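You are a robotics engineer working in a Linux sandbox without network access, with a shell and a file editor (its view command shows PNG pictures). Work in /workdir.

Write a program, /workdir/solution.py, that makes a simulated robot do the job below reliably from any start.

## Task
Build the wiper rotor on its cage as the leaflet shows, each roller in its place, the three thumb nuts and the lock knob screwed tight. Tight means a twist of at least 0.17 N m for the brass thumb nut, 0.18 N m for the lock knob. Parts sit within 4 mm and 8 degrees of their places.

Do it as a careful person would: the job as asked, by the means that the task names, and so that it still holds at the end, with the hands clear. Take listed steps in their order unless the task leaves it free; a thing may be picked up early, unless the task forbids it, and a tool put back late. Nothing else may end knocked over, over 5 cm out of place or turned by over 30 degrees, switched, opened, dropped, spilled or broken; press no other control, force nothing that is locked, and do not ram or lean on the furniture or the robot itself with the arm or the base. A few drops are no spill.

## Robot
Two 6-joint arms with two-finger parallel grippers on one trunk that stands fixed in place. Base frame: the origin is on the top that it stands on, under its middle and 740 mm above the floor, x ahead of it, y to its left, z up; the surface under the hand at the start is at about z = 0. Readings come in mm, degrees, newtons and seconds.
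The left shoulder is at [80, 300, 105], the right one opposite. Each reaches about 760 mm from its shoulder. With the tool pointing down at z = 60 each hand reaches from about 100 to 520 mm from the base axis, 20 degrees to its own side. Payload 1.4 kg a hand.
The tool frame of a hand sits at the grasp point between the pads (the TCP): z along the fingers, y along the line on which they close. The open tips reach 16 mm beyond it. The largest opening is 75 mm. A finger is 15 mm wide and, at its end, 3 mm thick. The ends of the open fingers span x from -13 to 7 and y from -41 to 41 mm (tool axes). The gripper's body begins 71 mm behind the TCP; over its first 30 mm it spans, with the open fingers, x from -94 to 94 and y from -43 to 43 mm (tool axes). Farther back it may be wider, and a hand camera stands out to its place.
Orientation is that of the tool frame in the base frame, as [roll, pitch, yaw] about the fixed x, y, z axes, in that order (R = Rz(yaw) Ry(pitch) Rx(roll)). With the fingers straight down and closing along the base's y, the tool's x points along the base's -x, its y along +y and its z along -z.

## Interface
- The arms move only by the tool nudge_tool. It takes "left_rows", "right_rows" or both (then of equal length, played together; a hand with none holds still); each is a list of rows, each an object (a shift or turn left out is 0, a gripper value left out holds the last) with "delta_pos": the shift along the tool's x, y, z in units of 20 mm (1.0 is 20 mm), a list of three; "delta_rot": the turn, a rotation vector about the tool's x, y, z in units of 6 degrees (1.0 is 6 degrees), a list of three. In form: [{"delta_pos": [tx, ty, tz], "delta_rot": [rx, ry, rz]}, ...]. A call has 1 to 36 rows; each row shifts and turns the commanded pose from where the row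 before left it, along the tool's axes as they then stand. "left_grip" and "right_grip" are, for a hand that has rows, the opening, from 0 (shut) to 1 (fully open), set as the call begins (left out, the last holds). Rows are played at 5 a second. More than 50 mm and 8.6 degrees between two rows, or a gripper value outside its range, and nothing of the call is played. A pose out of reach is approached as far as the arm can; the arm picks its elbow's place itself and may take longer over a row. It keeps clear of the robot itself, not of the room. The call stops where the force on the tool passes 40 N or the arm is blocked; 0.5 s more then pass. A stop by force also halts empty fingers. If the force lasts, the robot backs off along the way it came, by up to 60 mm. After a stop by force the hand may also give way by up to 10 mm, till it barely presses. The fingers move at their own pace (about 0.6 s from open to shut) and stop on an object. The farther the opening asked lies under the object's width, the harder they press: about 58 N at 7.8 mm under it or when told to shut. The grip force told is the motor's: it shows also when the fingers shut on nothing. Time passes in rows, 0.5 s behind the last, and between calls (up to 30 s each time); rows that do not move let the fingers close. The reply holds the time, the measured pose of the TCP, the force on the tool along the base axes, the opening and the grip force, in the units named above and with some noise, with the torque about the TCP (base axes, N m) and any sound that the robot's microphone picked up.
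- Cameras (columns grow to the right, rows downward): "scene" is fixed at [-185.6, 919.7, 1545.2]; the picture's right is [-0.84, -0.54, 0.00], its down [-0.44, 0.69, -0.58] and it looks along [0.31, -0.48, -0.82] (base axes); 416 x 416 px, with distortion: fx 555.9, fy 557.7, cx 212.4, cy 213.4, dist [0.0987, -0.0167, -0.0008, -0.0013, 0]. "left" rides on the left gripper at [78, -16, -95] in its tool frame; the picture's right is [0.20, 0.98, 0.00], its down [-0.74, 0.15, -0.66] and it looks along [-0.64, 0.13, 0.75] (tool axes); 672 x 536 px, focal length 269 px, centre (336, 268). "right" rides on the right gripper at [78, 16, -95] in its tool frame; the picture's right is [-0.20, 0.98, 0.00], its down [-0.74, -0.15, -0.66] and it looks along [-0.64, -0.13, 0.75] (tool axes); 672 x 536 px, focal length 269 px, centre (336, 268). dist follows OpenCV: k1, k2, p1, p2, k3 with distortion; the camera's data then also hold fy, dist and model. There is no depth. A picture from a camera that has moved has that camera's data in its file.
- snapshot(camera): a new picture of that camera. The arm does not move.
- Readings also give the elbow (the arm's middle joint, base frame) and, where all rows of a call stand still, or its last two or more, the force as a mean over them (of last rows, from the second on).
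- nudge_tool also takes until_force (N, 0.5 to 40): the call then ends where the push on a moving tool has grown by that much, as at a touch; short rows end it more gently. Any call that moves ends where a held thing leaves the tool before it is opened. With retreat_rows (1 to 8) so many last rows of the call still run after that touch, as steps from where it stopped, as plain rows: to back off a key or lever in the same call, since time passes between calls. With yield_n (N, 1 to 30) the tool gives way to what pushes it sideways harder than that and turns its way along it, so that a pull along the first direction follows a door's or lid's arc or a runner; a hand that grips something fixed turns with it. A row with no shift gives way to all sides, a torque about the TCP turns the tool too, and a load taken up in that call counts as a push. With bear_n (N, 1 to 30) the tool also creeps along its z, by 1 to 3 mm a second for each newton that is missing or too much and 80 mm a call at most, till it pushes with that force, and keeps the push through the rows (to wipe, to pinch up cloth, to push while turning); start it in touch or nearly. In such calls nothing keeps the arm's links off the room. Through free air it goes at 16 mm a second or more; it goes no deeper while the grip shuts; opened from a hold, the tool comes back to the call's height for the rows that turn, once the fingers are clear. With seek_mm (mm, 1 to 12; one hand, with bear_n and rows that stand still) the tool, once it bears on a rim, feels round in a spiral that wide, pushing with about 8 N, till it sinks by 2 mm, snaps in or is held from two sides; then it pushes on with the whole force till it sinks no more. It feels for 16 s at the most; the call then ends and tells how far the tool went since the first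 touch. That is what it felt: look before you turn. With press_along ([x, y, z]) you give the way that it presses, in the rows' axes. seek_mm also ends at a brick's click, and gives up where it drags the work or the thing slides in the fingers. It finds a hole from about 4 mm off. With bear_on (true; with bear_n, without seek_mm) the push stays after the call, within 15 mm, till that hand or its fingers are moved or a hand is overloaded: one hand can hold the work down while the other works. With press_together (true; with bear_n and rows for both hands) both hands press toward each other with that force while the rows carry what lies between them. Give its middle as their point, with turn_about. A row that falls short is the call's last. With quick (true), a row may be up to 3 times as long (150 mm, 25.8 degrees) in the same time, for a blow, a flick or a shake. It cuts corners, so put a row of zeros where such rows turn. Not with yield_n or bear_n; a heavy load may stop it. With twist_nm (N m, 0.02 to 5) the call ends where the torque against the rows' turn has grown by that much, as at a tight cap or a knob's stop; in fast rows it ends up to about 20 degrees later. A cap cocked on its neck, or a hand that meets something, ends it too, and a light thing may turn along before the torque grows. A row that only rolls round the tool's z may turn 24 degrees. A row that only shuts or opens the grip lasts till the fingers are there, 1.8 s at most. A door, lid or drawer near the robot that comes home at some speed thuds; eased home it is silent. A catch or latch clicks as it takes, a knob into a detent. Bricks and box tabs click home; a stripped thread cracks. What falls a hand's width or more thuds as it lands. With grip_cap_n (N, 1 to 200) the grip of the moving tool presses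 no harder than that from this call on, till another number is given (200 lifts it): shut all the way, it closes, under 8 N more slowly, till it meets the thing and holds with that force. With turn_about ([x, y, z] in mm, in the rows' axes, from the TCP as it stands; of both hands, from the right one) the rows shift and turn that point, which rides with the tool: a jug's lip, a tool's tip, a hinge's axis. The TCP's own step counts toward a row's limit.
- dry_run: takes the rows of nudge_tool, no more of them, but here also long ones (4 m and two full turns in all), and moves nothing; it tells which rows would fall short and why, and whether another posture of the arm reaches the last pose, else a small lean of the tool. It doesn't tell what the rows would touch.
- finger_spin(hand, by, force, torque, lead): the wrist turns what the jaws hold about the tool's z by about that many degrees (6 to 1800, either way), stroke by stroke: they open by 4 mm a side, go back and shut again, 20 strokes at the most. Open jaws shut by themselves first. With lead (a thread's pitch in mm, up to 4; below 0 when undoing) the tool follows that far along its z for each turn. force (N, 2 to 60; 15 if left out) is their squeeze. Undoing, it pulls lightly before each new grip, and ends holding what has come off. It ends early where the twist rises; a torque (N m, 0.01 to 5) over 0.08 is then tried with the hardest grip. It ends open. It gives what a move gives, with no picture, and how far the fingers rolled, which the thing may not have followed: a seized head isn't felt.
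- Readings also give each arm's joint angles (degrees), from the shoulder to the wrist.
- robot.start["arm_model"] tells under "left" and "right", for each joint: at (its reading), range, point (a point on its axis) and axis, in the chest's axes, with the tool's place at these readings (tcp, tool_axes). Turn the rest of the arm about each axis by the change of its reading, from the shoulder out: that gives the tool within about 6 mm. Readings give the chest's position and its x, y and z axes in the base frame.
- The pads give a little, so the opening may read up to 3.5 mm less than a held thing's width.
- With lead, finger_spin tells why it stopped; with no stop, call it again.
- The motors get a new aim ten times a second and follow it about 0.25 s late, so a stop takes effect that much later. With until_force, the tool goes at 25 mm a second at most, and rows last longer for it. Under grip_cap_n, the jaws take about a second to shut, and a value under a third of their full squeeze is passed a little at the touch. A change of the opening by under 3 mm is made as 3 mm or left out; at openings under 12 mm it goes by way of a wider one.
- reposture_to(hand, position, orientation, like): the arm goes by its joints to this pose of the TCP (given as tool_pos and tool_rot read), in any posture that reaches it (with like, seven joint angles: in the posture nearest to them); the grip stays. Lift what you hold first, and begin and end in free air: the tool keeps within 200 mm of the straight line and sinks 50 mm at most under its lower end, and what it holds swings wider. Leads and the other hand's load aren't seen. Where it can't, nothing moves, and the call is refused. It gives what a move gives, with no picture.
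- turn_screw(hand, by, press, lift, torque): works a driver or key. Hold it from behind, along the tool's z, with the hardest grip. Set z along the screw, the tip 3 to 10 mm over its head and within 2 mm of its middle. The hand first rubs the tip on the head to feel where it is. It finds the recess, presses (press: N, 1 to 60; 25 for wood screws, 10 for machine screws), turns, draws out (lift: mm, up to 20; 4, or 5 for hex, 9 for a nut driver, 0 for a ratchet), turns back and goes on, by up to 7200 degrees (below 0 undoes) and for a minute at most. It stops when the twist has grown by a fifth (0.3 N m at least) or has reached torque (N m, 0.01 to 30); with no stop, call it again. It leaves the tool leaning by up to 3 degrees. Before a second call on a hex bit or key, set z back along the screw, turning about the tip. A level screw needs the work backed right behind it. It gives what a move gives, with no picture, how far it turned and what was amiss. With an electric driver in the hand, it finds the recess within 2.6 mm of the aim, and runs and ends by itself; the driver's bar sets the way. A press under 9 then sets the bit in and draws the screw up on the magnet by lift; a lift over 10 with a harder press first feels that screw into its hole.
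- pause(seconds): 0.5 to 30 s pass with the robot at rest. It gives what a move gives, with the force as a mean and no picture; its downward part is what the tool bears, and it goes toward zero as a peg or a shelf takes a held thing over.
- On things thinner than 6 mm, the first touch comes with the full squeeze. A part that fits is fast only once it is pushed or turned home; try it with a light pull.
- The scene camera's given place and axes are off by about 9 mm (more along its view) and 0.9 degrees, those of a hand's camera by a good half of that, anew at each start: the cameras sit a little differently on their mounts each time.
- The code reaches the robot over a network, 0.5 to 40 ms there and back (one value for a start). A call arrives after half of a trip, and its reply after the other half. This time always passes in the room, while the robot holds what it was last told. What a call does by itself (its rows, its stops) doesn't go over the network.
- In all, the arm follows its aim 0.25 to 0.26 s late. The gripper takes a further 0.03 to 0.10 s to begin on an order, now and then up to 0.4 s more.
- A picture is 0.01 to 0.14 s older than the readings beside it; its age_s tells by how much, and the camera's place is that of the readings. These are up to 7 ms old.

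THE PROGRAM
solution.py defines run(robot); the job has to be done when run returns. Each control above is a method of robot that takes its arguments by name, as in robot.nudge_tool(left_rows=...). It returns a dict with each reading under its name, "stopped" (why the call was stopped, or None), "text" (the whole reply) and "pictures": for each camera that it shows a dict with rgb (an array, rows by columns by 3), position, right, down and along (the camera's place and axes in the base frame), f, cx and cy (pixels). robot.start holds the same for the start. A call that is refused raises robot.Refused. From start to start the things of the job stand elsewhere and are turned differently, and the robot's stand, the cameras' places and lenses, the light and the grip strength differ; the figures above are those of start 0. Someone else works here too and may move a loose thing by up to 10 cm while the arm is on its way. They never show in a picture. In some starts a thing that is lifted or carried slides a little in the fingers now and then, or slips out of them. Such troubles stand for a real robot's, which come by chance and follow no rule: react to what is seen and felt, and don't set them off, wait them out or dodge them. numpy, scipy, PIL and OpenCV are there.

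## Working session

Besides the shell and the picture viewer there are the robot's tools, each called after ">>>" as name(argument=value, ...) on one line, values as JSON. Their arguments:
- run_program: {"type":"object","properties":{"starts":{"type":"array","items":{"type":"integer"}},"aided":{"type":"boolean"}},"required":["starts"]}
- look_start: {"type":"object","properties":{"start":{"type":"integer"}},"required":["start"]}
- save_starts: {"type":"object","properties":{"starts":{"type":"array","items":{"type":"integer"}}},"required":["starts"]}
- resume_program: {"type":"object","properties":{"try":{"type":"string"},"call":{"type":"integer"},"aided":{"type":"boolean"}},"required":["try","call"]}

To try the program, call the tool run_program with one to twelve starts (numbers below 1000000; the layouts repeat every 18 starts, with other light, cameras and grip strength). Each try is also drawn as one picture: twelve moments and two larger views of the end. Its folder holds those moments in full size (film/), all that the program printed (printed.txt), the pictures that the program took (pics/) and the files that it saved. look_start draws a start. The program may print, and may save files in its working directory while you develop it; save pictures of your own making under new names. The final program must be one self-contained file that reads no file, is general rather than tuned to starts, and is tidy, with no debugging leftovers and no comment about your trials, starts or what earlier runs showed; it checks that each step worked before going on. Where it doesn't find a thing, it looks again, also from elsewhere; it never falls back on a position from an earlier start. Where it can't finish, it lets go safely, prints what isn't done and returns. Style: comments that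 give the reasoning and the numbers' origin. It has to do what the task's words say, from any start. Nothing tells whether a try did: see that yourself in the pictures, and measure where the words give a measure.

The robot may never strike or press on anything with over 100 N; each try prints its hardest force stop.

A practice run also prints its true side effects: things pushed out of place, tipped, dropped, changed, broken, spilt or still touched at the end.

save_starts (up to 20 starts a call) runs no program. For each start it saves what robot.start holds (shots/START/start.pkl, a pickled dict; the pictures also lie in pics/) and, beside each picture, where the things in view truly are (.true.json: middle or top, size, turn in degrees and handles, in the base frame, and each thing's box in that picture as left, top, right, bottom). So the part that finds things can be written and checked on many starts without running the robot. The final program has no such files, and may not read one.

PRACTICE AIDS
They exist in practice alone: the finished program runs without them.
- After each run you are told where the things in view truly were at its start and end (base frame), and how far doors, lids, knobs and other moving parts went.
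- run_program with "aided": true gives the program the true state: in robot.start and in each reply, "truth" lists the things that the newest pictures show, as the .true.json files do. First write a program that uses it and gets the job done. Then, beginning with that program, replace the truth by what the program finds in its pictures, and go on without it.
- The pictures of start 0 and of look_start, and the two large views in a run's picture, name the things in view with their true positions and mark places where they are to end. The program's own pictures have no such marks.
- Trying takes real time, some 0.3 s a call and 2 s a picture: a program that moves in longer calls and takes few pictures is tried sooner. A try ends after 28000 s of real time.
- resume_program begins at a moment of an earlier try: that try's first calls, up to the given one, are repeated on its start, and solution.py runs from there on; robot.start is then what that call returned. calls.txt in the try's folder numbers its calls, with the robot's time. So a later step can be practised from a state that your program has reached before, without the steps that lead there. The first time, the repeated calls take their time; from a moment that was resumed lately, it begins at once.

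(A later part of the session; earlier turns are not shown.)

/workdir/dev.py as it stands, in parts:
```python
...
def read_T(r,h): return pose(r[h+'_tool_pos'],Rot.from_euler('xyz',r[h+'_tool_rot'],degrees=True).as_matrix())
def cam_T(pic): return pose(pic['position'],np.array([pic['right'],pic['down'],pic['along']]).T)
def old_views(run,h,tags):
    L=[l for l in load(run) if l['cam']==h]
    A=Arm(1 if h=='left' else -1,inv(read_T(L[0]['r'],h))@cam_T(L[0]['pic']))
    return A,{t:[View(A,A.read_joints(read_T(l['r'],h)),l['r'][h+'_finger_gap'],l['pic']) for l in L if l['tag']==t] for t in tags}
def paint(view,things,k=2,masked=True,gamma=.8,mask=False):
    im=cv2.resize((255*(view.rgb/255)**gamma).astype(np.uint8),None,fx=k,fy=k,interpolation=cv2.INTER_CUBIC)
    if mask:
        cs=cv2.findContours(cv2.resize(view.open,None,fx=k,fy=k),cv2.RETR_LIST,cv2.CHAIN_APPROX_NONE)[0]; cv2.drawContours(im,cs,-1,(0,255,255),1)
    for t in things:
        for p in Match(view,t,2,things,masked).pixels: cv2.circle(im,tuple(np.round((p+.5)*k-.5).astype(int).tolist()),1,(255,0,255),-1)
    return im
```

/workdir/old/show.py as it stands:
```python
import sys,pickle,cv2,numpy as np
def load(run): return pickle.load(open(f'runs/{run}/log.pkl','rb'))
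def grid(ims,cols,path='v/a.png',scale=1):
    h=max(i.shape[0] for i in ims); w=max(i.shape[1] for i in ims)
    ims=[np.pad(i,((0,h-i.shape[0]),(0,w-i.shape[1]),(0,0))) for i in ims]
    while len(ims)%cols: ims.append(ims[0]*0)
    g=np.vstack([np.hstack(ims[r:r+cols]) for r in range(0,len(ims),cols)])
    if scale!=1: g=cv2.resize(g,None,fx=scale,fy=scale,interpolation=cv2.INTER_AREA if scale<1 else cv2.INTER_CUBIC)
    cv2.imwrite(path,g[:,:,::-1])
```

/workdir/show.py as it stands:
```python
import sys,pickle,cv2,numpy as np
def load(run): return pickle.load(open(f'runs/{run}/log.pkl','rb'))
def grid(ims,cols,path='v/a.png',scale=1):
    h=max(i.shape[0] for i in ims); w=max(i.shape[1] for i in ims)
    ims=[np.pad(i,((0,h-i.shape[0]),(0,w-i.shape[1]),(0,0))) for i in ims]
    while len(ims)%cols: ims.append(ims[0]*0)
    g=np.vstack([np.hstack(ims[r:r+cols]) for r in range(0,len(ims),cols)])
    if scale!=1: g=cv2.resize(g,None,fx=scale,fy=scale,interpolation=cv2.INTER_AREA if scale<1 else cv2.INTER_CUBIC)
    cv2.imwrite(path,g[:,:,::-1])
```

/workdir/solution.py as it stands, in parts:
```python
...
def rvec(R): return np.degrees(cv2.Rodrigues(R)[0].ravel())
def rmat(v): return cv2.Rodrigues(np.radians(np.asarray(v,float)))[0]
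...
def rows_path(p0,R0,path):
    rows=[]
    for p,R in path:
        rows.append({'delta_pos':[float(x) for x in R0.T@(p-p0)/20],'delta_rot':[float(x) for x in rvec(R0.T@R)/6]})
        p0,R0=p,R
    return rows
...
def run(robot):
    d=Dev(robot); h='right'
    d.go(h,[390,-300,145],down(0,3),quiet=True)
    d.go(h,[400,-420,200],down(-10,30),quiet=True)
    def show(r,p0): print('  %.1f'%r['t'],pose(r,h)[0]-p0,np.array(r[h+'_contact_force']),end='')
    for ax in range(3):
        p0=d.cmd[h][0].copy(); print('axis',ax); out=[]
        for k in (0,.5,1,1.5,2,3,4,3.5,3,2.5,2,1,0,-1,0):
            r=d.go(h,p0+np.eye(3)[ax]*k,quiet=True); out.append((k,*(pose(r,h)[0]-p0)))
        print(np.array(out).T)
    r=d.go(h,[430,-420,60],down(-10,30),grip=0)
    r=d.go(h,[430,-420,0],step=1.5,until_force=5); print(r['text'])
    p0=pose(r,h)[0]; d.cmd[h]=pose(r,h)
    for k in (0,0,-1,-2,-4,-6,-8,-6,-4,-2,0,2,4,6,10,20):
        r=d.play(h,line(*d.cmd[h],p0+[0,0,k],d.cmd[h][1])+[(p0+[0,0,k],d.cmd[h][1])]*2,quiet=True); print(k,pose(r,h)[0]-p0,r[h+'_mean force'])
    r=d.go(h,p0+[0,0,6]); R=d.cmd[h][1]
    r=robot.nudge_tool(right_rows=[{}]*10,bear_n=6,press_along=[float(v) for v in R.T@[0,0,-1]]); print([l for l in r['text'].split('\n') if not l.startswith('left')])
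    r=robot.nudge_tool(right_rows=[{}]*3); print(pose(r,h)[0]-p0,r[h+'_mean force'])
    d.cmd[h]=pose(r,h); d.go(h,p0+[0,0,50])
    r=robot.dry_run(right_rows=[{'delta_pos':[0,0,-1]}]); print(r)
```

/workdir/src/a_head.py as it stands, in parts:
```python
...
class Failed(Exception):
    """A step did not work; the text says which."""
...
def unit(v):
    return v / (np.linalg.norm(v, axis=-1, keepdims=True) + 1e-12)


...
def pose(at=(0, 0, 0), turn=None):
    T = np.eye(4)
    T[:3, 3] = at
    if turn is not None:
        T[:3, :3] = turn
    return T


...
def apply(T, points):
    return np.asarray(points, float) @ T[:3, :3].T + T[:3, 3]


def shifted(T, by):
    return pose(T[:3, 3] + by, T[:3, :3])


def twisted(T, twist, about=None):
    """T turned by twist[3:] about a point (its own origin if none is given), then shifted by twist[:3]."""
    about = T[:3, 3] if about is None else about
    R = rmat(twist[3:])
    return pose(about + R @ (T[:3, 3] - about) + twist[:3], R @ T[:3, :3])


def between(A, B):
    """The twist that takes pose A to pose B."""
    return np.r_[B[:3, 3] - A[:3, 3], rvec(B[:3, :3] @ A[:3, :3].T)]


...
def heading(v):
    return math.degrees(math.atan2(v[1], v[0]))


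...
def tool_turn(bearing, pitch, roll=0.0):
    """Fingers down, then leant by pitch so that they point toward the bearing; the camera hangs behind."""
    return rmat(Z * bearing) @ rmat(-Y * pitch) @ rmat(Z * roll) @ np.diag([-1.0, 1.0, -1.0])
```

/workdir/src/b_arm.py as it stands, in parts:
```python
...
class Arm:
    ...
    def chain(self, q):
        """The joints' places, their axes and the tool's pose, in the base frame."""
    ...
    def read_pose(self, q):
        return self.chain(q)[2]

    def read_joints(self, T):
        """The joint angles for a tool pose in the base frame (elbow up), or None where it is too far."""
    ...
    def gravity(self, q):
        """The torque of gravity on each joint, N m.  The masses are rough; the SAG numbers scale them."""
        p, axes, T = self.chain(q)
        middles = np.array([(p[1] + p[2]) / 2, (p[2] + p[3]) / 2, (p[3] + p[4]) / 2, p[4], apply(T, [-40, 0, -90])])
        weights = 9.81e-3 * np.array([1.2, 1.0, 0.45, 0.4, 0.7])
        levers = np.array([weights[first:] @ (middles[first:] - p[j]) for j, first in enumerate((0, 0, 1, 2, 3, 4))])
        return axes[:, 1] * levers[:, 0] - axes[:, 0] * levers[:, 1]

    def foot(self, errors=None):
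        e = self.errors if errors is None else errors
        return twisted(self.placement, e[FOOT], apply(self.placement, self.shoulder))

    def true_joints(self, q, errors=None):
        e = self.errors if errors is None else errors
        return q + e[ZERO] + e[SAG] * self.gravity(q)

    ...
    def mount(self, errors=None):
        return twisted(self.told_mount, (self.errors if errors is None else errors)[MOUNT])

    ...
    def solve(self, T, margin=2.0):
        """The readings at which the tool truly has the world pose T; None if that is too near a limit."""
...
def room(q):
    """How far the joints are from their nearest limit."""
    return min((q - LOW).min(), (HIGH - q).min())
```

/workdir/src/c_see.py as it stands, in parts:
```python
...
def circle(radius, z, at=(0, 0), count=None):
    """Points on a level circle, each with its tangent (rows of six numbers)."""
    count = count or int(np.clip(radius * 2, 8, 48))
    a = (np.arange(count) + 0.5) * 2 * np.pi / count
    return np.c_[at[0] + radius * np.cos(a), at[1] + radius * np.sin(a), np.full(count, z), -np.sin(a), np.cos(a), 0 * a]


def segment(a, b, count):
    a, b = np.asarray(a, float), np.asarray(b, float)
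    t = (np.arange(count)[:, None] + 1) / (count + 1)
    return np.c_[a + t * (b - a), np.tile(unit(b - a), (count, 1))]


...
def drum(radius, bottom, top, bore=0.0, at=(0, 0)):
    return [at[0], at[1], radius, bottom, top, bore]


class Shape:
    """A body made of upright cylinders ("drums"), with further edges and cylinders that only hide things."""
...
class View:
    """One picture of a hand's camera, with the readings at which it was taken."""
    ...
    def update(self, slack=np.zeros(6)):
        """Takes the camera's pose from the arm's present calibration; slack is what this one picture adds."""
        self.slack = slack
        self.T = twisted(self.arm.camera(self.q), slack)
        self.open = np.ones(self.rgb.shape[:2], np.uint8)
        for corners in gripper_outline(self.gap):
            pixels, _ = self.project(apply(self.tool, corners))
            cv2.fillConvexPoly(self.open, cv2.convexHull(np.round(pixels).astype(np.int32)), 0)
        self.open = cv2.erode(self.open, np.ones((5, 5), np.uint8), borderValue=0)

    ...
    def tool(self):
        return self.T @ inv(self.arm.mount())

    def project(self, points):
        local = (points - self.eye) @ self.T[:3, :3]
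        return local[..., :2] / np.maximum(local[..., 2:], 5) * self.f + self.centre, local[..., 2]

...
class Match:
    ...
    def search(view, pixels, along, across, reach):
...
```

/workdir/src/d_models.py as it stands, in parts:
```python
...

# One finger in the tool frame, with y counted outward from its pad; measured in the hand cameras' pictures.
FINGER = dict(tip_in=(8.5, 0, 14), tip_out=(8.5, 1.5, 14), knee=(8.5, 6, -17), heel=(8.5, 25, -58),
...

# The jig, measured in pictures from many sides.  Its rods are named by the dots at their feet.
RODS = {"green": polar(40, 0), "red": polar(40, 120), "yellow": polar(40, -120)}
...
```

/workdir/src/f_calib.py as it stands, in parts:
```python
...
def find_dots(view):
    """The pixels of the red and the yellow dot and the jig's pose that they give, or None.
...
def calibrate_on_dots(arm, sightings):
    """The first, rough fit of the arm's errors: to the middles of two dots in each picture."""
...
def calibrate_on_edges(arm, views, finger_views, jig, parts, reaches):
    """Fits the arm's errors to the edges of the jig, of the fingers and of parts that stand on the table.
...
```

View /workdir/v/a.png

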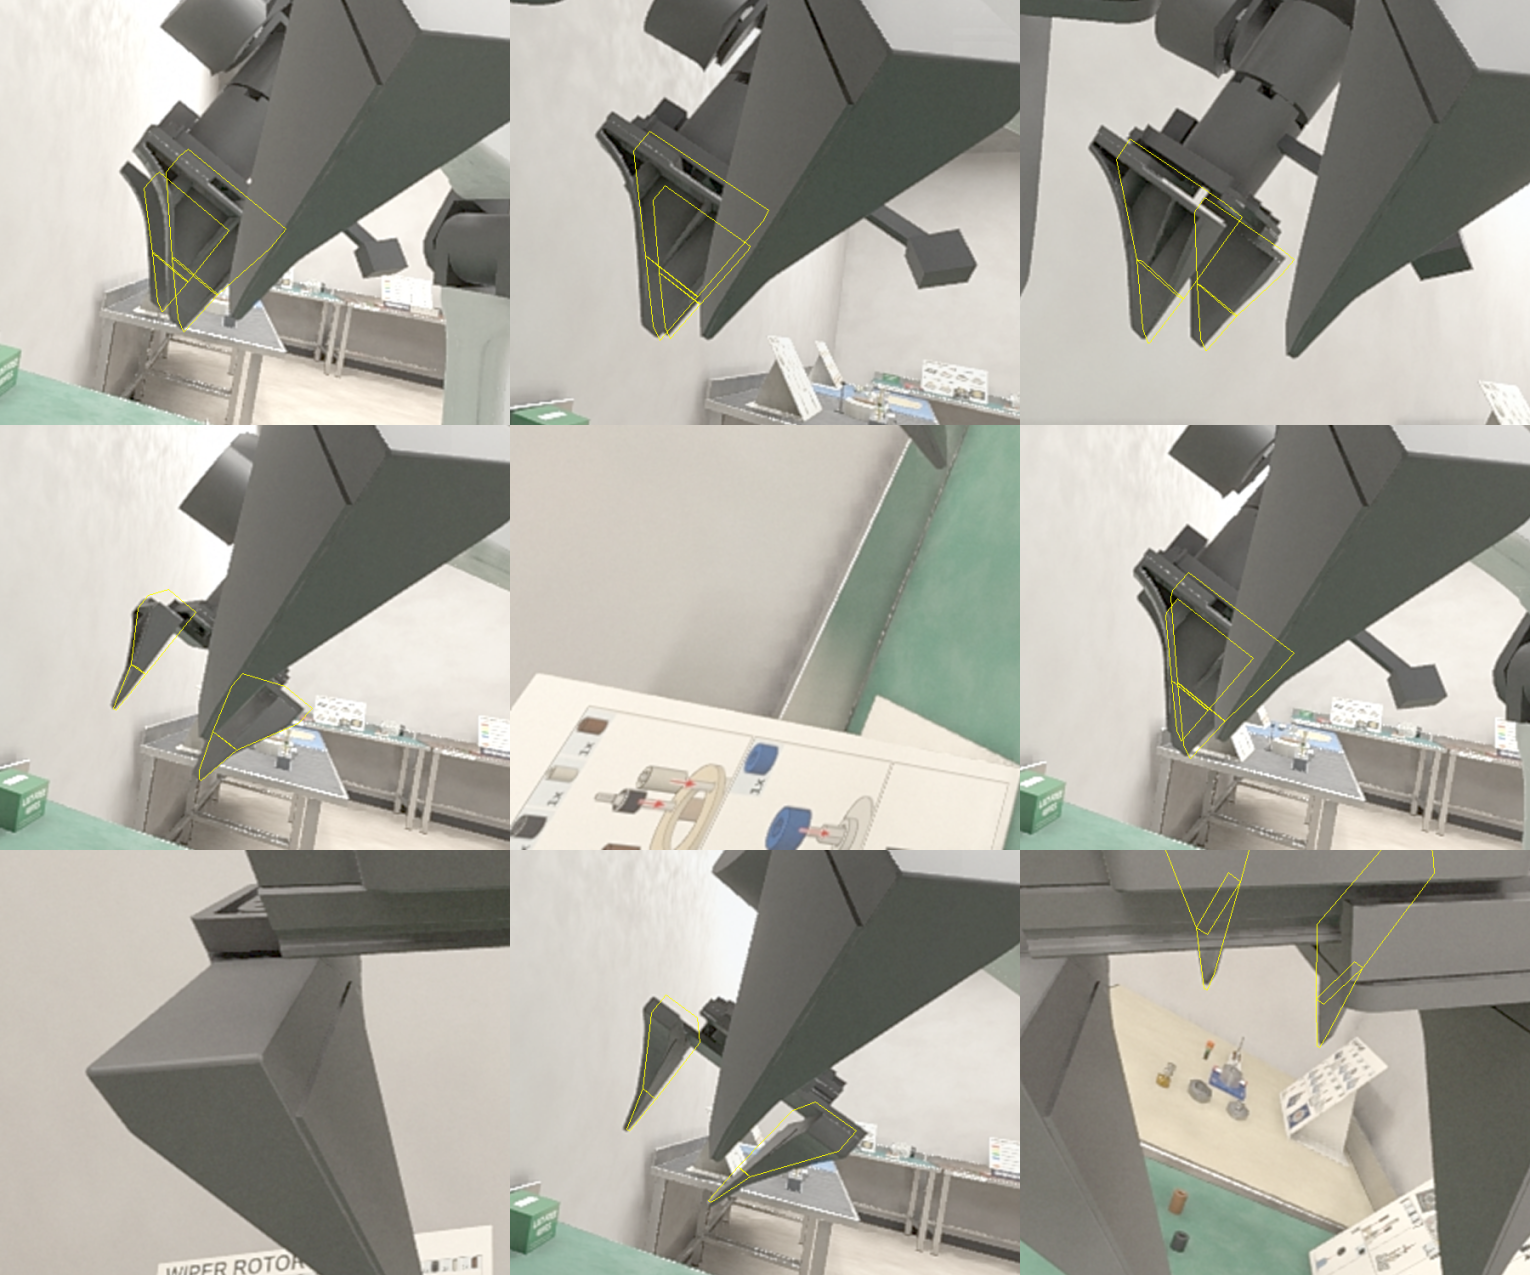

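```bash
cd /workdir; export OMP_NUM_THREADS=1
python3 - <<'EOF'
s=open('src/d_models.py').read()
a=s.index('# One finger'); b=s.index('# The jig, measured')
new='''# All sizes that the task does not give were measured in the hand cameras' pictures.


def box(x, y, z):
    return np.array([[a, b, c] for a in x for b in y for c in z], float)


def finger_shape(sign):
    """Three straight pieces of one finger's outline, in the tool frame with y counted from its pad."""
    ends = np.array([[(6.76, 2.95, 11.4), (6.56, 6.6, -8.4)], [(6.65, 8.8, -16), (7.55, 19.85, -45)],
                     [(-11.5, -0.2, 7), (-52.7, 2.2, -37.8)]]) * [1, sign, 1]
    return Shape(edges=[segment(a, b, 12) for a, b in ends], fillers=[drum(0.5, -71, -70)])


FINGER_TIP = np.vstack([box((7, -4), (0, 2.6), (16,)), box((7, -30), (0, 7.5), (-12,))])
FINGER_ROOT = np.vstack([FINGER_TIP[4:], box((9, -74), (3, 26), (-57, -82)), box((-90,), (3, 26), (-62, -82))])
CARRIAGE = box((12, -94), (-46, 46), (-68, -96))


def gripper_outline(gap):
    """The gripper as convex pieces, each given by its corners."""
    return [(piece + Y * gap / 2) * [1, sign, 1] for piece in (FINGER_TIP, FINGER_ROOT) for sign in (1, -1)] + [CARRIAGE]


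'''
open('src/d_models.py','w').write(s[:a]+new+s[b:])
s=open('src/c_see.py').read()
s=s.replace("for corners in gripper_outline(self.gap):","for corners in gripper_outline(self.gap) + [box((14, -94), (-64, 64), (-66, -125))]:")
open('src/c_see.py','w').write(s)
EOF
cat > t1.py <<'EOF'
exec(open('dev.py').read())
s=0
L=[l for l in load(f'005_start{s}') if l['tag']=='mutual']
AR={}
for h in ('right','left'):
    A,V=old_views(f'005_start{s}',h,()); A.errors,A.placement=pickle.load(open(f'v/c{s}{h}.pkl','rb')); AR[h]=A
ims=[]
S=unit(np.random.default_rng(0).normal(size=(300,3)))
for l in (L[1],L[2]):
    h=l['cam']; o='left' if h=='right' else 'right'
    v=View(AR[h],AR[h].read_joints(read_T(l['r'],h)),l['r'][h+'_finger_gap'],l['pic'])
    qo=AR[o].read_joints(read_T(l['r'],o)); T=AR[o].tool(qo)
    im=paint(v,[],gamma=.55); G=[apply(T,P) for P in gripper_outline(l['r'][o+'_finger_gap'])]
    G.append(apply(T@AR[o].mount(),box((-15,15),(-15,15),(0,-28))))
    p=apply(AR[o].foot(),AR[o].chain(AR[o].true_joints(qo))[0])
    for a,b,r in ((apply(T,[-44,0,-110]),p[4],34),(apply(T,[-15,0,-118]),apply(T@AR[o].mount(),[0,0,-14]),7),(p[3],p[4],48),(p[2],p[3],42),(p[1],p[2],42)):
        G.append(np.vstack([a+S*r,b+S*r]))
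    for P in G:
        px=v.project(P)[0]; cv2.polylines(im,[cv2.convexHull(np.round(px*2+.5).astype(np.int32))],True,(255,255,0),1)
    ims.append(im[250:1072,100:900][::-1,::-1])
grid(ims,2,scale=.9)
EOF
python3 t1.py
```

```text
(no output)
```

View /workdir/v/a.png

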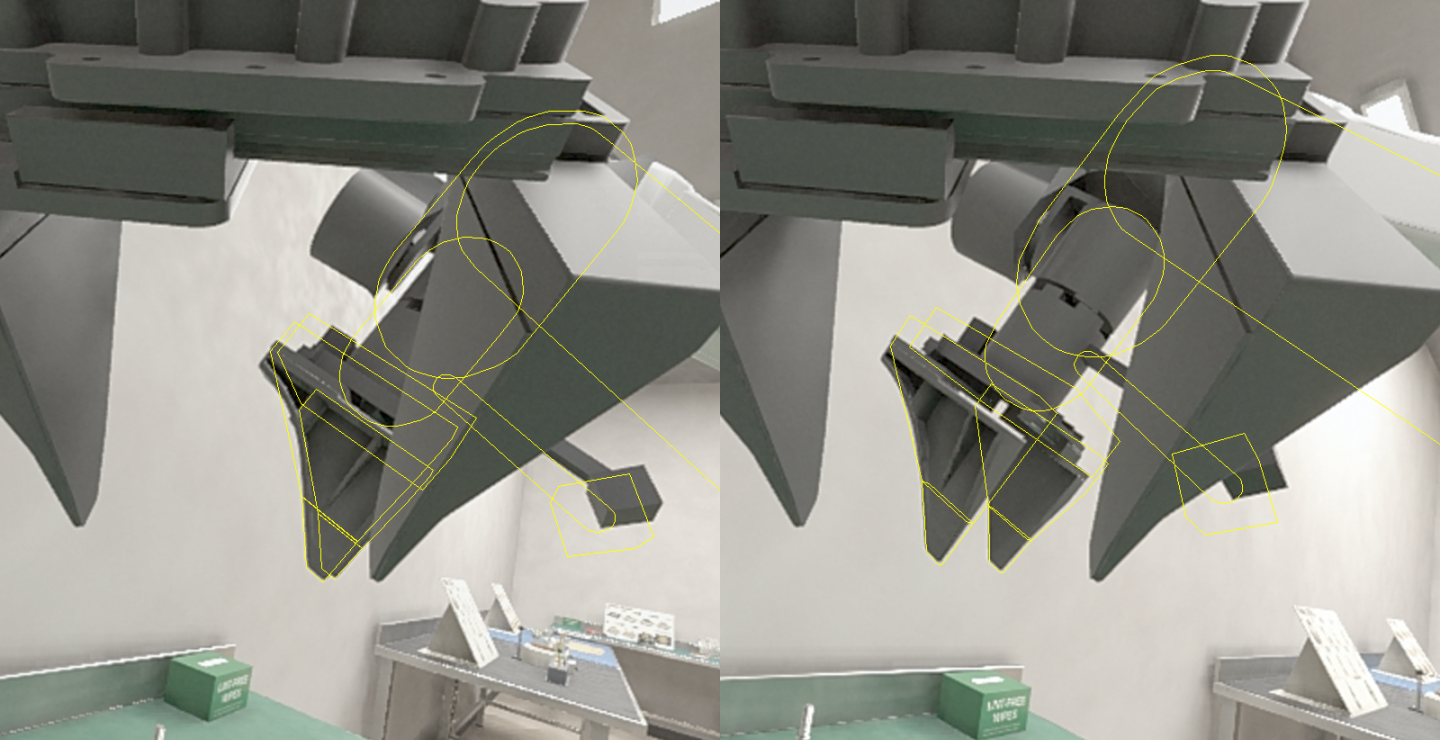

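```bash
cd /workdir; export OMP_NUM_THREADS=1
cat > t1.py <<'EOF'
exec(open('dev.py').read())
ims=[]
for k in range(18):
    r=pickle.load(open(f'shots/{k}/start.pkl','rb')); out=[]
    for h in ('left','right'):
        A=Arm(1 if h=='left' else -1,inv(read_T(r,h))@cam_T(r['pictures'][h])); v=View(A,A.read_joints(read_T(r,h)),75,r['pictures'][h]); d=find_dots(v)
        out.append((read_T(r,h)[:3,3].round(),v.mat.round(),d and (d[1][:2,3].round(),round(heading(d[1][:,0])))))
    print(k,*out[0],'|',*out[1])
    ims.append(r['pictures']['scene']['rgb'])
grid(ims,6,scale=.62)
EOF
python3 t1.py
```

```text
0 [397. 297. 107.] [ 90. 129. 105.] None | [ 399. -296.  116.] [105. 144. 115.] None
1 [397. 296. 110.] [ 83. 114.  93.] None | [ 398. -297.  118.] [100. 139. 114.] None
2 [398. 296. 110.] [69. 91. 70.] None | [ 397. -297.  118.] [ 87. 120.  96.] (array([ 364., -172.]), -2)
3 [396. 297. 114.] [ 83. 118.  98.] None | [ 397. -297.  118.] [ 93. 137. 118.] None
4 [396. 296. 110.] [ 66. 100.  88.] None | [ 398. -296.  118.] [ 96. 131. 110.] None
5 [395. 296. 113.] [69. 96. 79.] None | [ 398. -297.  117.] [68. 92. 75.] None
6 [398. 297. 120.] [49. 68. 56.] None | [ 399. -296.  126.] [ 72. 101.  83.] None
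7 [397. 297. 110.] [68. 97. 81.] None | [ 398. -296.  118.] [ 93. 130. 110.] None
8 [396. 296. 115.] [63. 94. 79.] None | [ 398. -297.  123.] [68. 99. 86.] None
9 [397. 297. 114.] [ 76. 105.  86.] None | [ 395. -297.  123.] [ 79. 111.  92.] None
10 [398. 296. 110.] [ 85. 114.  90.] None | [ 398. -297.  118.] [ 90. 125. 103.] None
11 [393. 297. 111.] [71. 96. 76.] None | [ 398. -297.  118.] [ 88. 115.  93.] (array([ 379., -168.]), 0)
12 [397. 297. 114.] [58. 86. 74.] None | [ 397. -297.  119.] [ 72. 108.  93.] None
13 [398. 297. 110.] [ 86. 124. 103.] None | [ 397. -297.  118.] [105. 147. 122.] (array([ 376., -160.]), 0)
14 [398. 296. 110.] [ 82. 120. 105.] None | [ 397. -297.  119.] [ 87. 127. 113.] None
15 [398. 298. 110.] [67. 95. 76.] (array([373., 239.]), -1) | [ 398. -297.  118.] [ 81. 115.  93.] None
16 [398. 296. 110.] [ 72. 101.  87.] None | [ 398. -297.  118.] [ 78. 110.  94.] None
17 [398. 296. 114.] [70. 96. 78.] None | [ 399. -294.  122.] [ 89. 125. 107.] (array([ 367., -273.]), 1)
```

View /workdir/v/a.png

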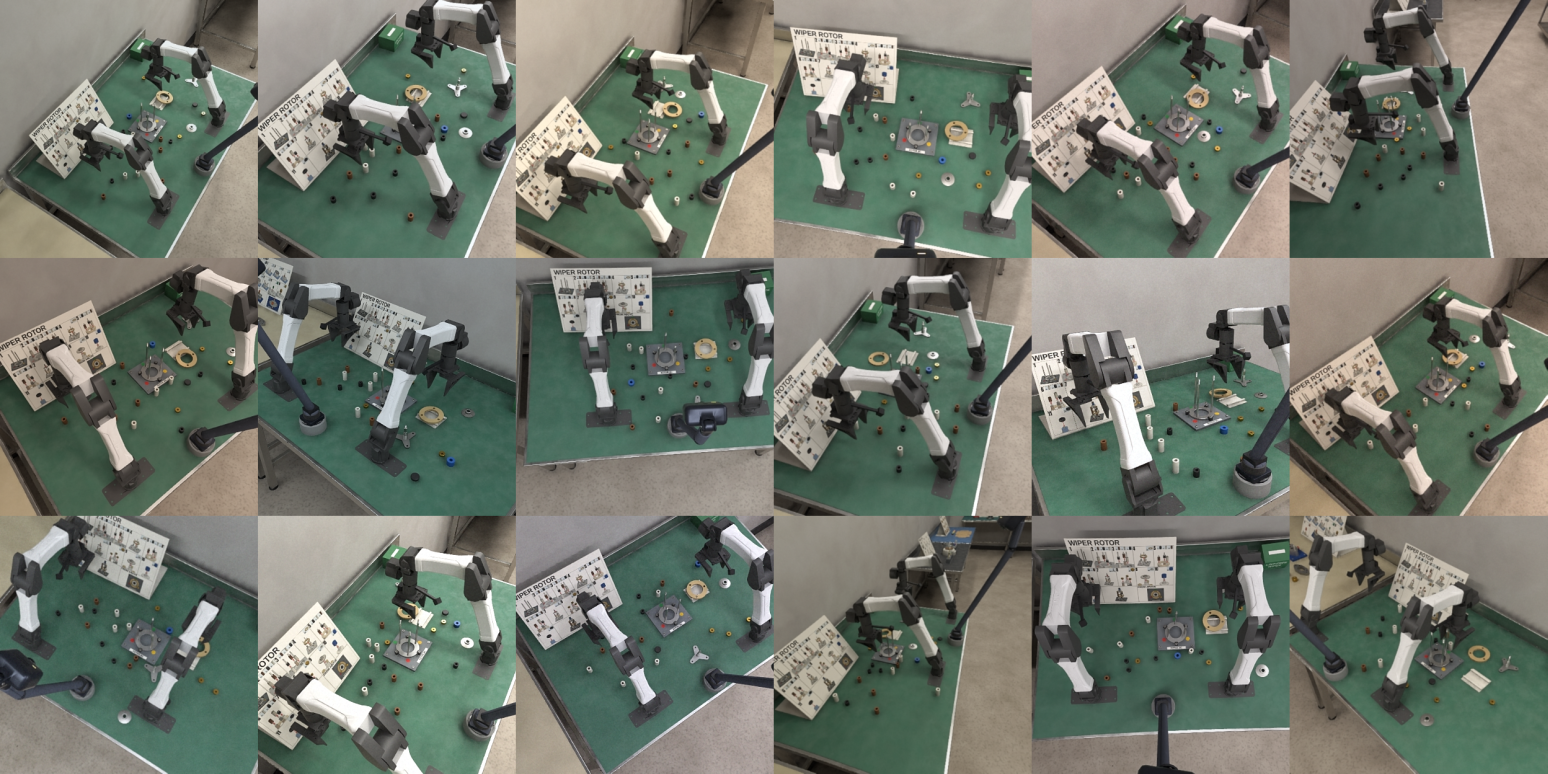

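```bash
cd /workdir; export OMP_NUM_THREADS=1
cat > t1.py <<'EOF'
exec(open('dev.py').read())
for s in range(3):
  for h in ('right','left'):
    A=Arm(1 if h=='left' else -1,np.eye(4)); L=[l for l in load(f'005_start{s}') if l['cam']==h and l['tag']=='cal']
    Q=np.array([A.read_joints(read_T(l['r'],h)) for l in L]); C=np.array([A.read_joints(pose(*l['cmd'][h])) for l in L]); G=np.array([A.gravity(q) for q in Q])
    k=[i for i in range(1,len(L)) if i%8<6]; D=(C-np.roll(C,1,0))[k]; E=(C-Q)[k]; G=G[k]; out=[]
    for j in range(6):
        m=abs(D[:,j])>3; M=np.c_[np.ones(m.sum()),np.sign(D[m,j]),G[m,j]-G[m,j].mean()]; x=np.linalg.lstsq(M,E[m,j],rcond=1e-3)[0]; out.append(np.r_[x,(M@x-E[m,j]).std()])
    print(s,h,*out)
EOF
python3 t1.py; grep -h -i "short\|stopped" runs/00*/printed.txt | cut -c1-420 | head -5
```

```text
0 right [0.09 0.15 0.   0.14] [0.14 0.17 0.04 0.2 ] [-0.34  0.26  0.08  0.37] [ 0.01  0.19 -0.29  0.27] [ 0.05  0.21 -0.19  0.15] [0.12 0.23 0.71 0.21]
0 left [-0.01  0.17  0.    0.11] [-0.2   0.31 -0.01  0.17] [ 0.21  0.28 -0.01  0.23] [-0.11  0.22 -0.18  0.18] [-0.05  0.22  0.21  0.14] [-0.05  0.27 -1.65  0.14]
1 right [-0.03  0.11  0.    0.17] [0.11 0.24 0.04 0.17] [-0.2   0.18  0.58  0.3 ] [-0.    0.25  0.01  0.26] [-0.17  0.25  0.4   0.14] [0.02 0.22 0.39 0.22]
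1 left [0.04 0.17 0.   0.26] [-0.23  0.38  0.01  0.25] [ 0.12  0.56 -0.53  0.38] [-0.07  0.14 -0.19  0.43] [-0.13  0.23 -0.15  0.2 ] [0.12 0.27 7.86 0.31]
2 right [-0.02  0.22  0.    0.33] [-0.06  0.19  0.03  0.19] [-0.13  0.18 -0.26  0.36] [0.18 0.16 0.14 0.29] [-0.01  0.21 -0.55  0.23] [-0.06  0.25  3.35  0.34]
2 left [0.04 0.22 0.   0.12] [-0.2   0.1  -0.01  0.22] [ 0.15 -0.12  0.52  0.49] [-0.04  0.13 -1.27  0.34] [ 0.06  0.23 -0.15  0.15] [-0.07  0.18 -3.75  0.14]
dict_keys(['stopped', 'text', 't', 'left_tool_pos', 'left_tool_rot', 'left_contact_force', 'left_ft_torque', 'left_finger_gap', 'left_grip_force', 'left_joint angles', 'left_elbow', 'right_tool_pos', 'right_tool_rot', 'right_contact_force', 'right_ft_torque', 'right_finger_gap', 'right_grip_force', 'right_joint angles', 'right_elbow', 'chest position', 'chest axes', 'truth', 'pictures', 'arm_model'])
left hand out of reach, approached as far as the arm can: row 2 (row 2: joint 4 at its end (1 is at the shoulder); short by 10.0 mm and 0.0 degrees)
taken dict_keys(['stopped', 'text', 'taken', 'truth', 'pictures'])
   !! stopped in row 30 (right hand): the force on the tool changed by as much as was asked; the commanded pose now lies on the row's line, as far along as the tool got ["stopped in row 30 (right hand): the force on the tool changed by as much as was asked; the commanded pose now lies on the row's line, as far along as the tool got"]
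   !! stopped in row 4 (right hand): the force on the tool changed by as much as was asked; the commanded pose now lies on the row's line, as far along as the tool got ["stopped in row 4 (right hand): the force on the tool changed by as much as was asked; the commanded pose now lies on the row's line, as far along as the tool got"]
```

```bash
cd /workdir; export OMP_NUM_THREADS=1
cat > src/e_move.py <<'EOF'
# ---------------------------------------------------------------- keeping clear of things


def surface(thing, spacing=5.0):
    """Points all over a thing, in the world."""
    rings = []
    for x, y, radius, bottom, top, bore in thing.shape.solids:
        levels = np.linspace(bottom, top, int((top - bottom) / spacing) + 2)
        lids = [(r, z) for r in np.arange(bore, radius - 2, spacing) for z in (bottom, top)]
        for r, z in [(radius, z) for z in levels] + lids:
            rings.append(circle(r, z, (x, y), max(6, int(2 * np.pi * r / spacing)))[:, :3])
    return apply(thing.T, np.vstack(rings))


def limb_balls(arm, q):
    """The arm behind the gripper as a row of balls: their middles in the world and their radii."""
    places, axes, T = arm.chain(arm.true_joints(q))
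    limbs = [(places[0] - Z * 90, places[0], 50), (places[1], places[2], 45), (places[2], places[3], 45),
             (places[3], places[4], 42), (places[4], places[4] + 55 * arm.side * axes[4], 35),
             (places[4], apply(T, [-44, 0, -110]), 34),
             (apply(T, [-15, 0, -125]), apply(T @ arm.told_mount, [0, 0, -25]), 12)]
    middles = [np.linspace(a, b, int(np.linalg.norm(b - a) / (0.6 * r)) + 2) for a, b, r in limbs]
    return apply(arm.foot(), np.vstack(middles)), np.repeat([r for _, _, r in limbs], [len(m) for m in middles])


def faces(corners):
    return np.unique(np.round(ConvexHull(corners).equations, 4), axis=0)


CAMERA_BOX = box((-16, 16), (-16, 16), (2, -36))  # in the camera's frame
TIP_FACES, ROOT_FACES, CARRIAGE_FACES, CAMERA_FACES = map(faces, (FINGER_TIP, FINGER_ROOT, CARRIAGE, CAMERA_BOX))


def outside(planes, points):
    """How far the nearest point is from a convex body, at the least."""
    return (points @ planes[:, :3].T + planes[:, 3]).max(axis=1).min(initial=99.0)


class Obstacles:
    """Points on everything that a hand has to keep clear of."""

    def __init__(self, points):
        self.points = np.vstack(points)
        self.tree = cKDTree(self.points)

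    def from_gripper(self, arm, T, gap):
        near = self.points[self.tree.query_ball_point(apply(T, [0, 0, -60]), 170)]
        local = apply(inv(T), near)
        folded = np.c_[local[:, 0], abs(local[:, 1]) - gap / 2, local[:, 2]]
        camera = T @ arm.told_mount
        return min(outside(TIP_FACES, folded), outside(ROOT_FACES, folded), outside(CARRIAGE_FACES, local),
                   outside(CAMERA_FACES, apply(inv(camera), near)),
                   apply(camera, CAMERA_BOX)[:, 2].min(), apply(T, gripper_outline(gap)[2])[:, 2].min(),
                   apply(T, gripper_outline(gap)[3])[:, 2].min())

    def from_limbs(self, arm, q):
        middles, radii = limb_balls(arm, q)
        moving = slice(8, None)  # the first balls are the arm's foot and shoulder
        return min((self.tree.query(middles[moving], distance_upper_bound=150)[0] - radii[moving]).min(),
                   (middles[moving, 2] - radii[moving]).min())

    def clearance(self, arm, q, gap, load=None):
        """The least distance of the arm, and of a load given by points in the tool frame, from things and table."""
        T = arm.tool(q)
        least = min(self.from_gripper(arm, T, gap), self.from_limbs(arm, q), apply(T, [0, 0, 16])[2])
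        if load is not None:
            load = apply(T, load)
            least = min(least, self.tree.query(load, distance_upper_bound=60)[0].min(), load[:, 2].min())
        return least


# ---------------------------------------------------------------- moving a hand

# Shoulder, elbow and wrist angles that carry the hand about 250 and 370 mm above the table.
HIGH_POSTURES = np.array([[-5.0, 80, 85], [-20, 80, 70]])
# A joint's turn by one degree moves the hand by about so many mm.
LEVER = np.array([7.0, 7, 6, 4.5, 3.5, 2.5])


def span(q0, q1):
    return float(np.linalg.norm((q1 - q0) * LEVER))


def eased(count):
    """Shares of a way that begin and end slowly, so that the trailing arm neither cuts corners nor swings."""
    return 0.5 - 0.5 * np.cos(np.linspace(0, np.pi, count + 1)[1:])


class Hand:
    def __init__(self, robot, name):
        self.robot, self.name = robot, name
        start = robot.start
        picture = start["pictures"][name]
        camera = pose(picture["position"], np.array([picture["right"], picture["down"], picture["along"]]).T)
        self.arm = Arm(1 if name == "left" else -1, inv(self.told_pose(start)) @ camera)
        self.note(start)
        # Rows go on from the last commanded pose, which no reading gives; "aim" keeps track of it.
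        self.aim = self.q.copy()
        self.lag = np.zeros(6)  # by how much the aim has to lead the readings
        self.opening = self.gap
        self.held = None  # a Thing whose pose is in the tool frame

    def told_pose(self, reply):
        roll, pitch, yaw = reply[self.name + "_tool_rot"]
        return pose(reply[self.name + "_tool_pos"], rmat(Z * yaw) @ rmat(Y * pitch) @ rmat(X * roll))

    def note(self, reply):
        self.reply = reply
        # The tool's pose is read to 0.1 mm, which is finer than the joints' own readings of 0.1 degrees.
        self.q = self.arm.read_joints(self.told_pose(reply))
        if self.q is None:
            self.q = np.delete(np.array(reply[self.name + "_joint angles"], float), 2)
        self.gap = reply[self.name + "_finger_gap"]
        self.force = np.array(reply.get(self.name + "_mean force", reply[self.name + "_contact_force"]), float)
        self.torque = np.array(reply[self.name + "_ft_torque"], float)

    @property
    def tool(self):
        return self.arm.tool(self.q)

    @property
    def goal(self):
        """The world pose that the tool was last sent to."""
        return self.arm.tool(self.aim - self.lag)

    def look(self):
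        picture = self.robot.snapshot(camera=self.name)["pictures"][self.name]
        return View(self.arm, self.q, self.gap, picture)

    def play(self, goals, opening=None, **options):
        """Sends the hand through joint readings, one a row.  Returns why it ended early, or None."""
        if opening is not None:
            self.opening = opening
            options[self.name + "_grip"] = float(np.clip(opening / 75, 0, 1))
        for first in range(0, len(goals), 36):
            aims = [self.aim] + [q + self.lag for q in goals[first:first + 36]]
            poses = [self.arm.read_pose(q) for q in aims]
            steps = [inv(a) @ b for a, b in zip(poses, poses[1:])]
            rows = [{"delta_pos": (s[:3, 3] / 20).tolist(), "delta_rot": (rvec(s) / 6).tolist()} for s in steps]
            self.note(self.robot.nudge_tool(**{self.name + "_rows": rows}, **options))
            self.aim = aims[-1]
            short = re.search(r".*(out of reach|short by).*", self.reply["text"])
            why = self.reply["stopped"] or (short and short.group(0))
            if why:
                # The command is left about where the tool got to on its way.
                way = np.vstack([np.linspace(a, b, 20) for a, b in zip(aims, aims[1:])])
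                self.aim = min(way, key=lambda q: span(q, self.q))
                return why
        return None

    def still(self, rows):
        return [self.aim - self.lag] * rows

    def grip(self, opening, rows=4, **options):
        return self.play(self.still(rows), opening, **options)

    def joint_rows(self, q0, q1):
        for count in range(int(span(q0, q1) / 60) + 2, 400):
            goals = [q0 + share * (q1 - q0) for share in eased(count)]
            poses = [self.arm.read_pose(q) for q in [q0] + goals]
            steps = np.array([between(a, b) for a, b in zip(poses, poses[1:])])
            # A row may have 50 mm and 8.6 degrees.
            if np.linalg.norm(steps[:, :3], axis=1).max() < 45 and np.linalg.norm(steps[:, 3:], axis=1).max() < 8:
                return goals

    def line_rows(self, T, step=12.0, start=None, about=None, turn_step=4.0):
        """Readings along the straight line to the world pose T; None if the arm cannot follow it.

        The point "about" (tool frame) is the one that goes straight.
        """
        offset = pose((0, 0, 0) if about is None else about)
        start = (self.goal if start is None else start) @ offset
        twist = between(start, T @ offset)
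        count = int(max(np.linalg.norm(twist[:3]) / step, np.linalg.norm(twist[3:]) / turn_step)) + 1
        goals = [self.arm.solve(twisted(start, twist * (i + 1) / count) @ inv(offset), 0.3) for i in range(count)]
        return None if any(q is None for q in goals) else goals

    def line(self, T, step=12.0, about=None, **options):
        goals = self.line_rows(T, step, about=about)
        if goals is None:
            raise Failed(f"the {self.name} arm cannot follow a straight line from here")
        return self.play(goals, **options)

    def route(self, target, obstacles, margin=25.0):
        """The corners of a short way in joint space that keeps the margin, save near its two ends."""
        start, gap = self.aim - self.lag, max(self.gap, self.opening)
        load = None if self.held is None else surface(self.held, 8)
        ends = [(q, obstacles.clearance(self.arm, q, gap, load)) for q in (start, target)]
        known = {}

        def free(a, b):
            def allowed(q):
                needed = min([margin] + [clear - 1.5 + 0.12 * span(q, end) for end, clear in ends])
                return obstacles.clearance(self.arm, q, gap, load) >= needed
            key = a.tobytes() + b.tobytes()
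            if key not in known:
                way = np.linspace(a, b, int(span(a, b) / 20) + 2)[1:]
                known[key] = all(map(allowed, way[2::5])) and all(map(allowed, way))
            return known[key]

        def raised(share, height, posture):
            q = start + share * (target - start)
            q[1:4] += height * (posture - q[1:4])
            return q

        lifts = [(0.2, HIGH_POSTURES[0])] + [(height, posture) for posture in HIGH_POSTURES for height in (0.4, 0.7, 1)]
        ways = [[]] + [[raised(share, *lift)] for share in np.linspace(0, 1, 5) for lift in lifts]
        ways += [[raised(a, *first), raised(1 - b, *second)] for a in (0, 0.2) for b in (0, 0.2)
                 for first in lifts for second in lifts]
        chance = np.random.default_rng(0)
        detours = [[start + chance.normal(0, 60 / LEVER), raised(0, *lifts[i]), raised(1, *lifts[i]),
                    target + chance.normal(0, 60 / LEVER)] for i in chance.integers(1, len(lifts), 150)]
        ways.sort(key=lambda way: sum(map(span, [start] + way, way + [target])))
        for way in ways + detours:
            if all(room(q) > 1 and q[2] > 32 for q in way) and all(map(free, [start] + way, way + [target])):
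                return way + [target]
        return None

    def travel(self, target, obstacles, opening=None):
        corners = self.route(target, obstacles)
        if corners is None:
            raise Failed(f"there is no free way for the {self.name} arm")
        starts = [self.aim - self.lag] + corners
        why = self.play([q for a, b in zip(starts, corners) for q in self.joint_rows(a, b)], opening)
        if why:
            raise Failed(f"the {self.name} arm was stopped on its way: {why}")

    def approach_rows(self, q):
        """A last small swing into q that is the same each time, so that friction and play always lie alike.

        Shoulder, elbow and wrist pitch turn as they do when the hand goes down, which is what comes next.
        """
        lower = self.arm.solve(shifted(self.arm.tool(q), -Z * 3), -5)
        sense = np.ones(6) if lower is None else np.where(lower < q, -1.0, 1.0)
        sense[[0, 4, 5]] = 1
        back = q - sense * np.minimum([0.9, 0.7, 0.9, 0.9, 1.0, 1.0], np.maximum(np.where(sense > 0, q - LOW, HIGH - q) - 0.5, 0))
        return [back, back] + [back + share * (q - back) for share in (0.4, 0.7, 0.9, 1, 1)]


EOF
cat > src/g_survey.py <<'EOF'
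# ---------------------------------------------------------------- the first look round

# The camera looks straight down from about 420 mm; the first joint then sweeps it over the table.
SURVEY_POSTURE = np.array([0.0, -3, 82, 86, 50, 90])
SURVEY_SWINGS = (-100, -70, -40, -10, 20, 45)
PARKED = np.array([-60.0, -5, 80, 85, 90, 0])


def raise_hand(hand):
    """Straight up from the start, where the fingers may hang between the rods; the tool leans as reach demands."""
    T = hand.goal
    hand.line(pose([T[0, 3], T[1, 3], 240], tool_turn(0, 22)))


def first_obstacles(hand, other):
    """Before the table is known, all of it counts as high as the rods, and its far side as a wall (the leaflet)."""
    x, y = np.mgrid[130:700:12, -800:800:12]
    lid = np.c_[x.ravel(), y.ravel(), np.full(x.size, ROD_TOP)]
    y, z = np.mgrid[-800:800:12, 180:400:12]
    wall = np.c_[np.full(y.size, 600), y.ravel(), z.ravel()]
    return Obstacles([apply(hand.arm.foot(), points) for points in (lid, wall, TRUNK, arm_points(other, inv(other.arm.foot())))])


TRUNK = np.vstack([circle(60, z, count=24)[:, :3] for z in range(0, 700, 15)])


def arm_points(hand, T=np.eye(4)):
    """Points all over a hand and its arm, in the world or in the frame that T leads to."""
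    middles, radii = limb_balls(hand.arm, hand.q)
    skin = unit(box((-1, 0, 1), (-1, 0, 1), (-1, 0, 1)))
    corners = np.vstack(gripper_outline(hand.gap) + [apply(hand.arm.told_mount, CAMERA_BOX)])
    gripper = ((corners[:, None] + corners[None, ::3]) / 2).reshape(-1, 3)
    return apply(T, np.vstack([(middles[:, None] + radii[:, None, None] * skin).reshape(-1, 3), apply(hand.tool, gripper)]))


def go_and_look(hand, q, obstacles, opening=None):
    hand.travel(q, obstacles, opening)
    hand.play(hand.approach_rows(q))
    return hand.look()


def jig_postures(hand, obstacles, count):
    """Postures from which the jig shows above the fingers, as unlike each other as can be, in a short round."""
    chance = np.random.default_rng(1)
    found = []
    for q in chance.uniform([-30, -25, 40, 25, 45, -105], [75, 50, 130, 85, 135, 105], (30000, 6)):
        jig = apply(inv(hand.arm.camera(q)), Z * 10)
        if (150 < jig[2] and np.linalg.norm(jig) < 400 and abs(jig[0]) < 0.7 * jig[2] and -0.65 < jig[1] / jig[2] < -0.2
                and obstacles.clearance(hand.arm, q, 75) > 35):
            found.append(q)
        if len(found) == 80:
            break
    chosen = [hand.q]
    for _ in range(min(count, len(found))):
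        chosen.append(max(found, key=lambda q: min(span(q, c) for c in chosen)))
    postures = [chosen.pop(0)]
    while chosen:
        postures.append(chosen.pop(int(np.argmin([span(postures[-1], q) for q in chosen]))))
    return postures[1:]


def place_arm(arm, views):
    """Puts the arm roughly into the jig's frame, by the dots in the views."""
    sightings = [(view, dots) for view in views for dots in [find_dots(view)] if dots]
    if not sightings:
        raise Failed("the jig's coloured dots are not to be seen")
    places = np.array([T[:2, 3] for _, (_, T) in sightings])
    apart = np.linalg.norm(places[:, None] - places, axis=2)
    best = np.minimum(apart, 80).sum(axis=1).argmin()
    T = sightings[best][1][1]
    arm.placement = inv(pose([T[0, 3], T[1, 3], 0], T[:3, :3])) @ arm.placement
    calibrate_on_dots(arm, [(view, pixels) for (view, (pixels, _)), far in zip(sightings, apart[best]) if far < 80])
    for view in views:
        view.update()


def look_round(hand, other):
    """Surveys the table with shut fingers, which hide least, then calibrates the arm on close views of the jig."""
    views = [go_and_look(hand, SURVEY_POSTURE + [swing, 0, 0, 0, 0, 0], first_obstacles(hand, other), 0)
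             for swing in SURVEY_SWINGS]
    place_arm(hand.arm, views)
    obstacles = first_obstacles(hand, other)
    views += [go_and_look(hand, q, obstacles, 75) for q in jig_postures(hand, obstacles, 8)]
    hand.travel(PARKED, obstacles)
    place_arm(hand.arm, views)
    calibrate_on_edges(hand.arm, views, [], PLATE, [], (6, 5, 4, 3))
    calibrate_on_edges(hand.arm, views, views[len(SURVEY_SWINGS):], JIG, [], (4, 3, 3, 2, 2))
    return views


EOF
cat > build.py <<'EOF'
import glob,sys
s=''.join(open(f).read() for f in sorted(glob.glob('/workdir/src/*.py')))
s=s.rstrip()+'\n'
for f in sys.argv[1:]: s+='\n\n'+open(f).read()
compile(s,'solution.py','exec'); open('/workdir/solution.py','w').write(s); print(len(s.split('\n')),'lines')
EOF
cat > fake.py <<'EOF'
# a kinematic stand-in for the robot that checks the rows' limits; pictures are replayed or blank
class Fake:
    def __init__(s,start):
        s.start=start; s.T={h:read_T(start,h) for h in ('left','right')}; s.gap={'left':75.,'right':75.}; s.t=0; s.n=0
    def reply(s):
        r=dict(stopped=None,text='',t=s.t)
        for h,T in s.T.items():
            r.update({h+'_tool_pos':T[:3,3].copy(),h+'_tool_rot':Rot.from_matrix(T[:3,:3]).as_euler('xyz',degrees=True),h+'_finger_gap':s.gap[h],h+'_contact_force':[0,0,0],h+'_ft_torque':[0,0,0]})
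        return r
    def nudge_tool(s,**k):
        s.n+=1
        for h in s.T:
            rows=k.get(h+'_rows',[]); assert len(rows)<=36
            for r in rows:
                p,w=np.array(r['delta_pos'])*20,np.array(r['delta_rot'])*6; assert np.linalg.norm(p)<=50 and np.linalg.norm(w)<=8.6,(p,w)
                s.T[h]=s.T[h]@pose(p,rmat(w)); s.t+=.2
            if h+'_grip' in k: s.gap[h]=75*k[h+'_grip']
        s.t+=.5
        return s.reply()
    def snapshot(s,camera): return s.start
EOF
cat > t1.py <<'EOF'
exec(open('dev.py').read()); exec(open('fake.py').read())
for jy in (-70,240,-270):
    R=Fake(pickle.load(open('shots/0/start.pkl','rb'))); L,Rr=Hand(R,'left'),Hand(R,'right')
    for h in (L,Rr): raise_hand(h)
    for h,o in ((L,Rr),(Rr,L)): h.travel(PARKED,first_obstacles(h,o))
    for h,o in ((L,Rr),(Rr,L)):
        t=time.time()
        for sw in SURVEY_SWINGS: go_and_look(h,SURVEY_POSTURE+[sw,0,0,0,0,0],first_obstacles(h,o),0)
        h.arm.placement=pose([-375,-jy,0]); ob=first_obstacles(h,o); P=jig_postures(h,ob,8); t1=time.time()
        for q in P: go_and_look(h,q,ob,75)
        h.travel(PARKED,ob); print(jy,h.name,len(P),R.t,R.n,t1-t,time.time()-t1,np.ptp(P,axis=0))
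EOF
python3 t1.py
```

```text
Traceback (most recent call last):
  File "/workdir/t1.py", line 5, in <module>
    for h,o in ((L,Rr),(Rr,L)): h.travel(PARKED,first_obstacles(h,o))
                                ~~~~~~~~^^^^^^^^^^^^^^^^^^^^^^^^^^^^^
  File "/workdir/src/e_move.py", line 222, in travel
    raise Failed(f"there is no free way for the {self.name} arm")
Failed: there is no free way for the left arm
```

```bash
cd /workdir; export OMP_NUM_THREADS=1
python3 - <<'EOF'
s=open('src/g_survey.py').read()
a=s.index('def first_obstacles'); b=s.index('TRUNK = ')
s=s[:a]+'''def first_obstacles(hand, other):
    """Before the table is known, all of it counts as high as the rods, and its far side as a wall (the leaflet)."""
    x, y = np.mgrid[-200:700:12, -900:900:12].reshape(2, -1)
    lid = np.c_[x, y, np.full(x.size, ROD_TOP)][np.hypot(x - 60, abs(y) - 300) > 190]
    y, z = np.mgrid[-900:900:12, 180:400:12].reshape(2, -1)
    wall = np.c_[np.full(y.size, 600), y, z]
    others = [TRUNK, arm_points(other, inv(other.arm.foot()))]
    return Obstacles([apply(hand.arm.foot(), points) for points in [lid, wall] + others])


'''+s[b:]
open('src/g_survey.py','w').write(s)
EOF
python3 t1.py
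```

```text
-70 left 8 85.40000000000055 34 12.360454320907593 0.6522090435028076 [ 55.79  52.09  59.26  49.05  74.63 202.53]
-70 right 8 173.59999999999883 66 9.569577693939209 0.7842199802398682 [ 77.09  58.48  66.98  46.56  82.9  194.02]
240 left 8 85.20000000000054 34 9.176716804504395 0.6774718761444092 [ 94.84  39.53  42.15  26.79  74.32 198.02]
240 right 8 155.19999999999973 64 9.289530515670776 0.6020874977111816 [ 16.27  19.18  30.81  30.89  66.22 200.07]
-270 left 6 70.10000000000036 29 8.64621090888977 0.4458329677581787 [ 18.09  19.32  38.67  41.68  45.66 150.98]
-270 right 8 145.00000000000023 58 9.79994511604309 0.636864185333252 [ 78.99  35.92  40.46  21.82  71.23 197.24]
```

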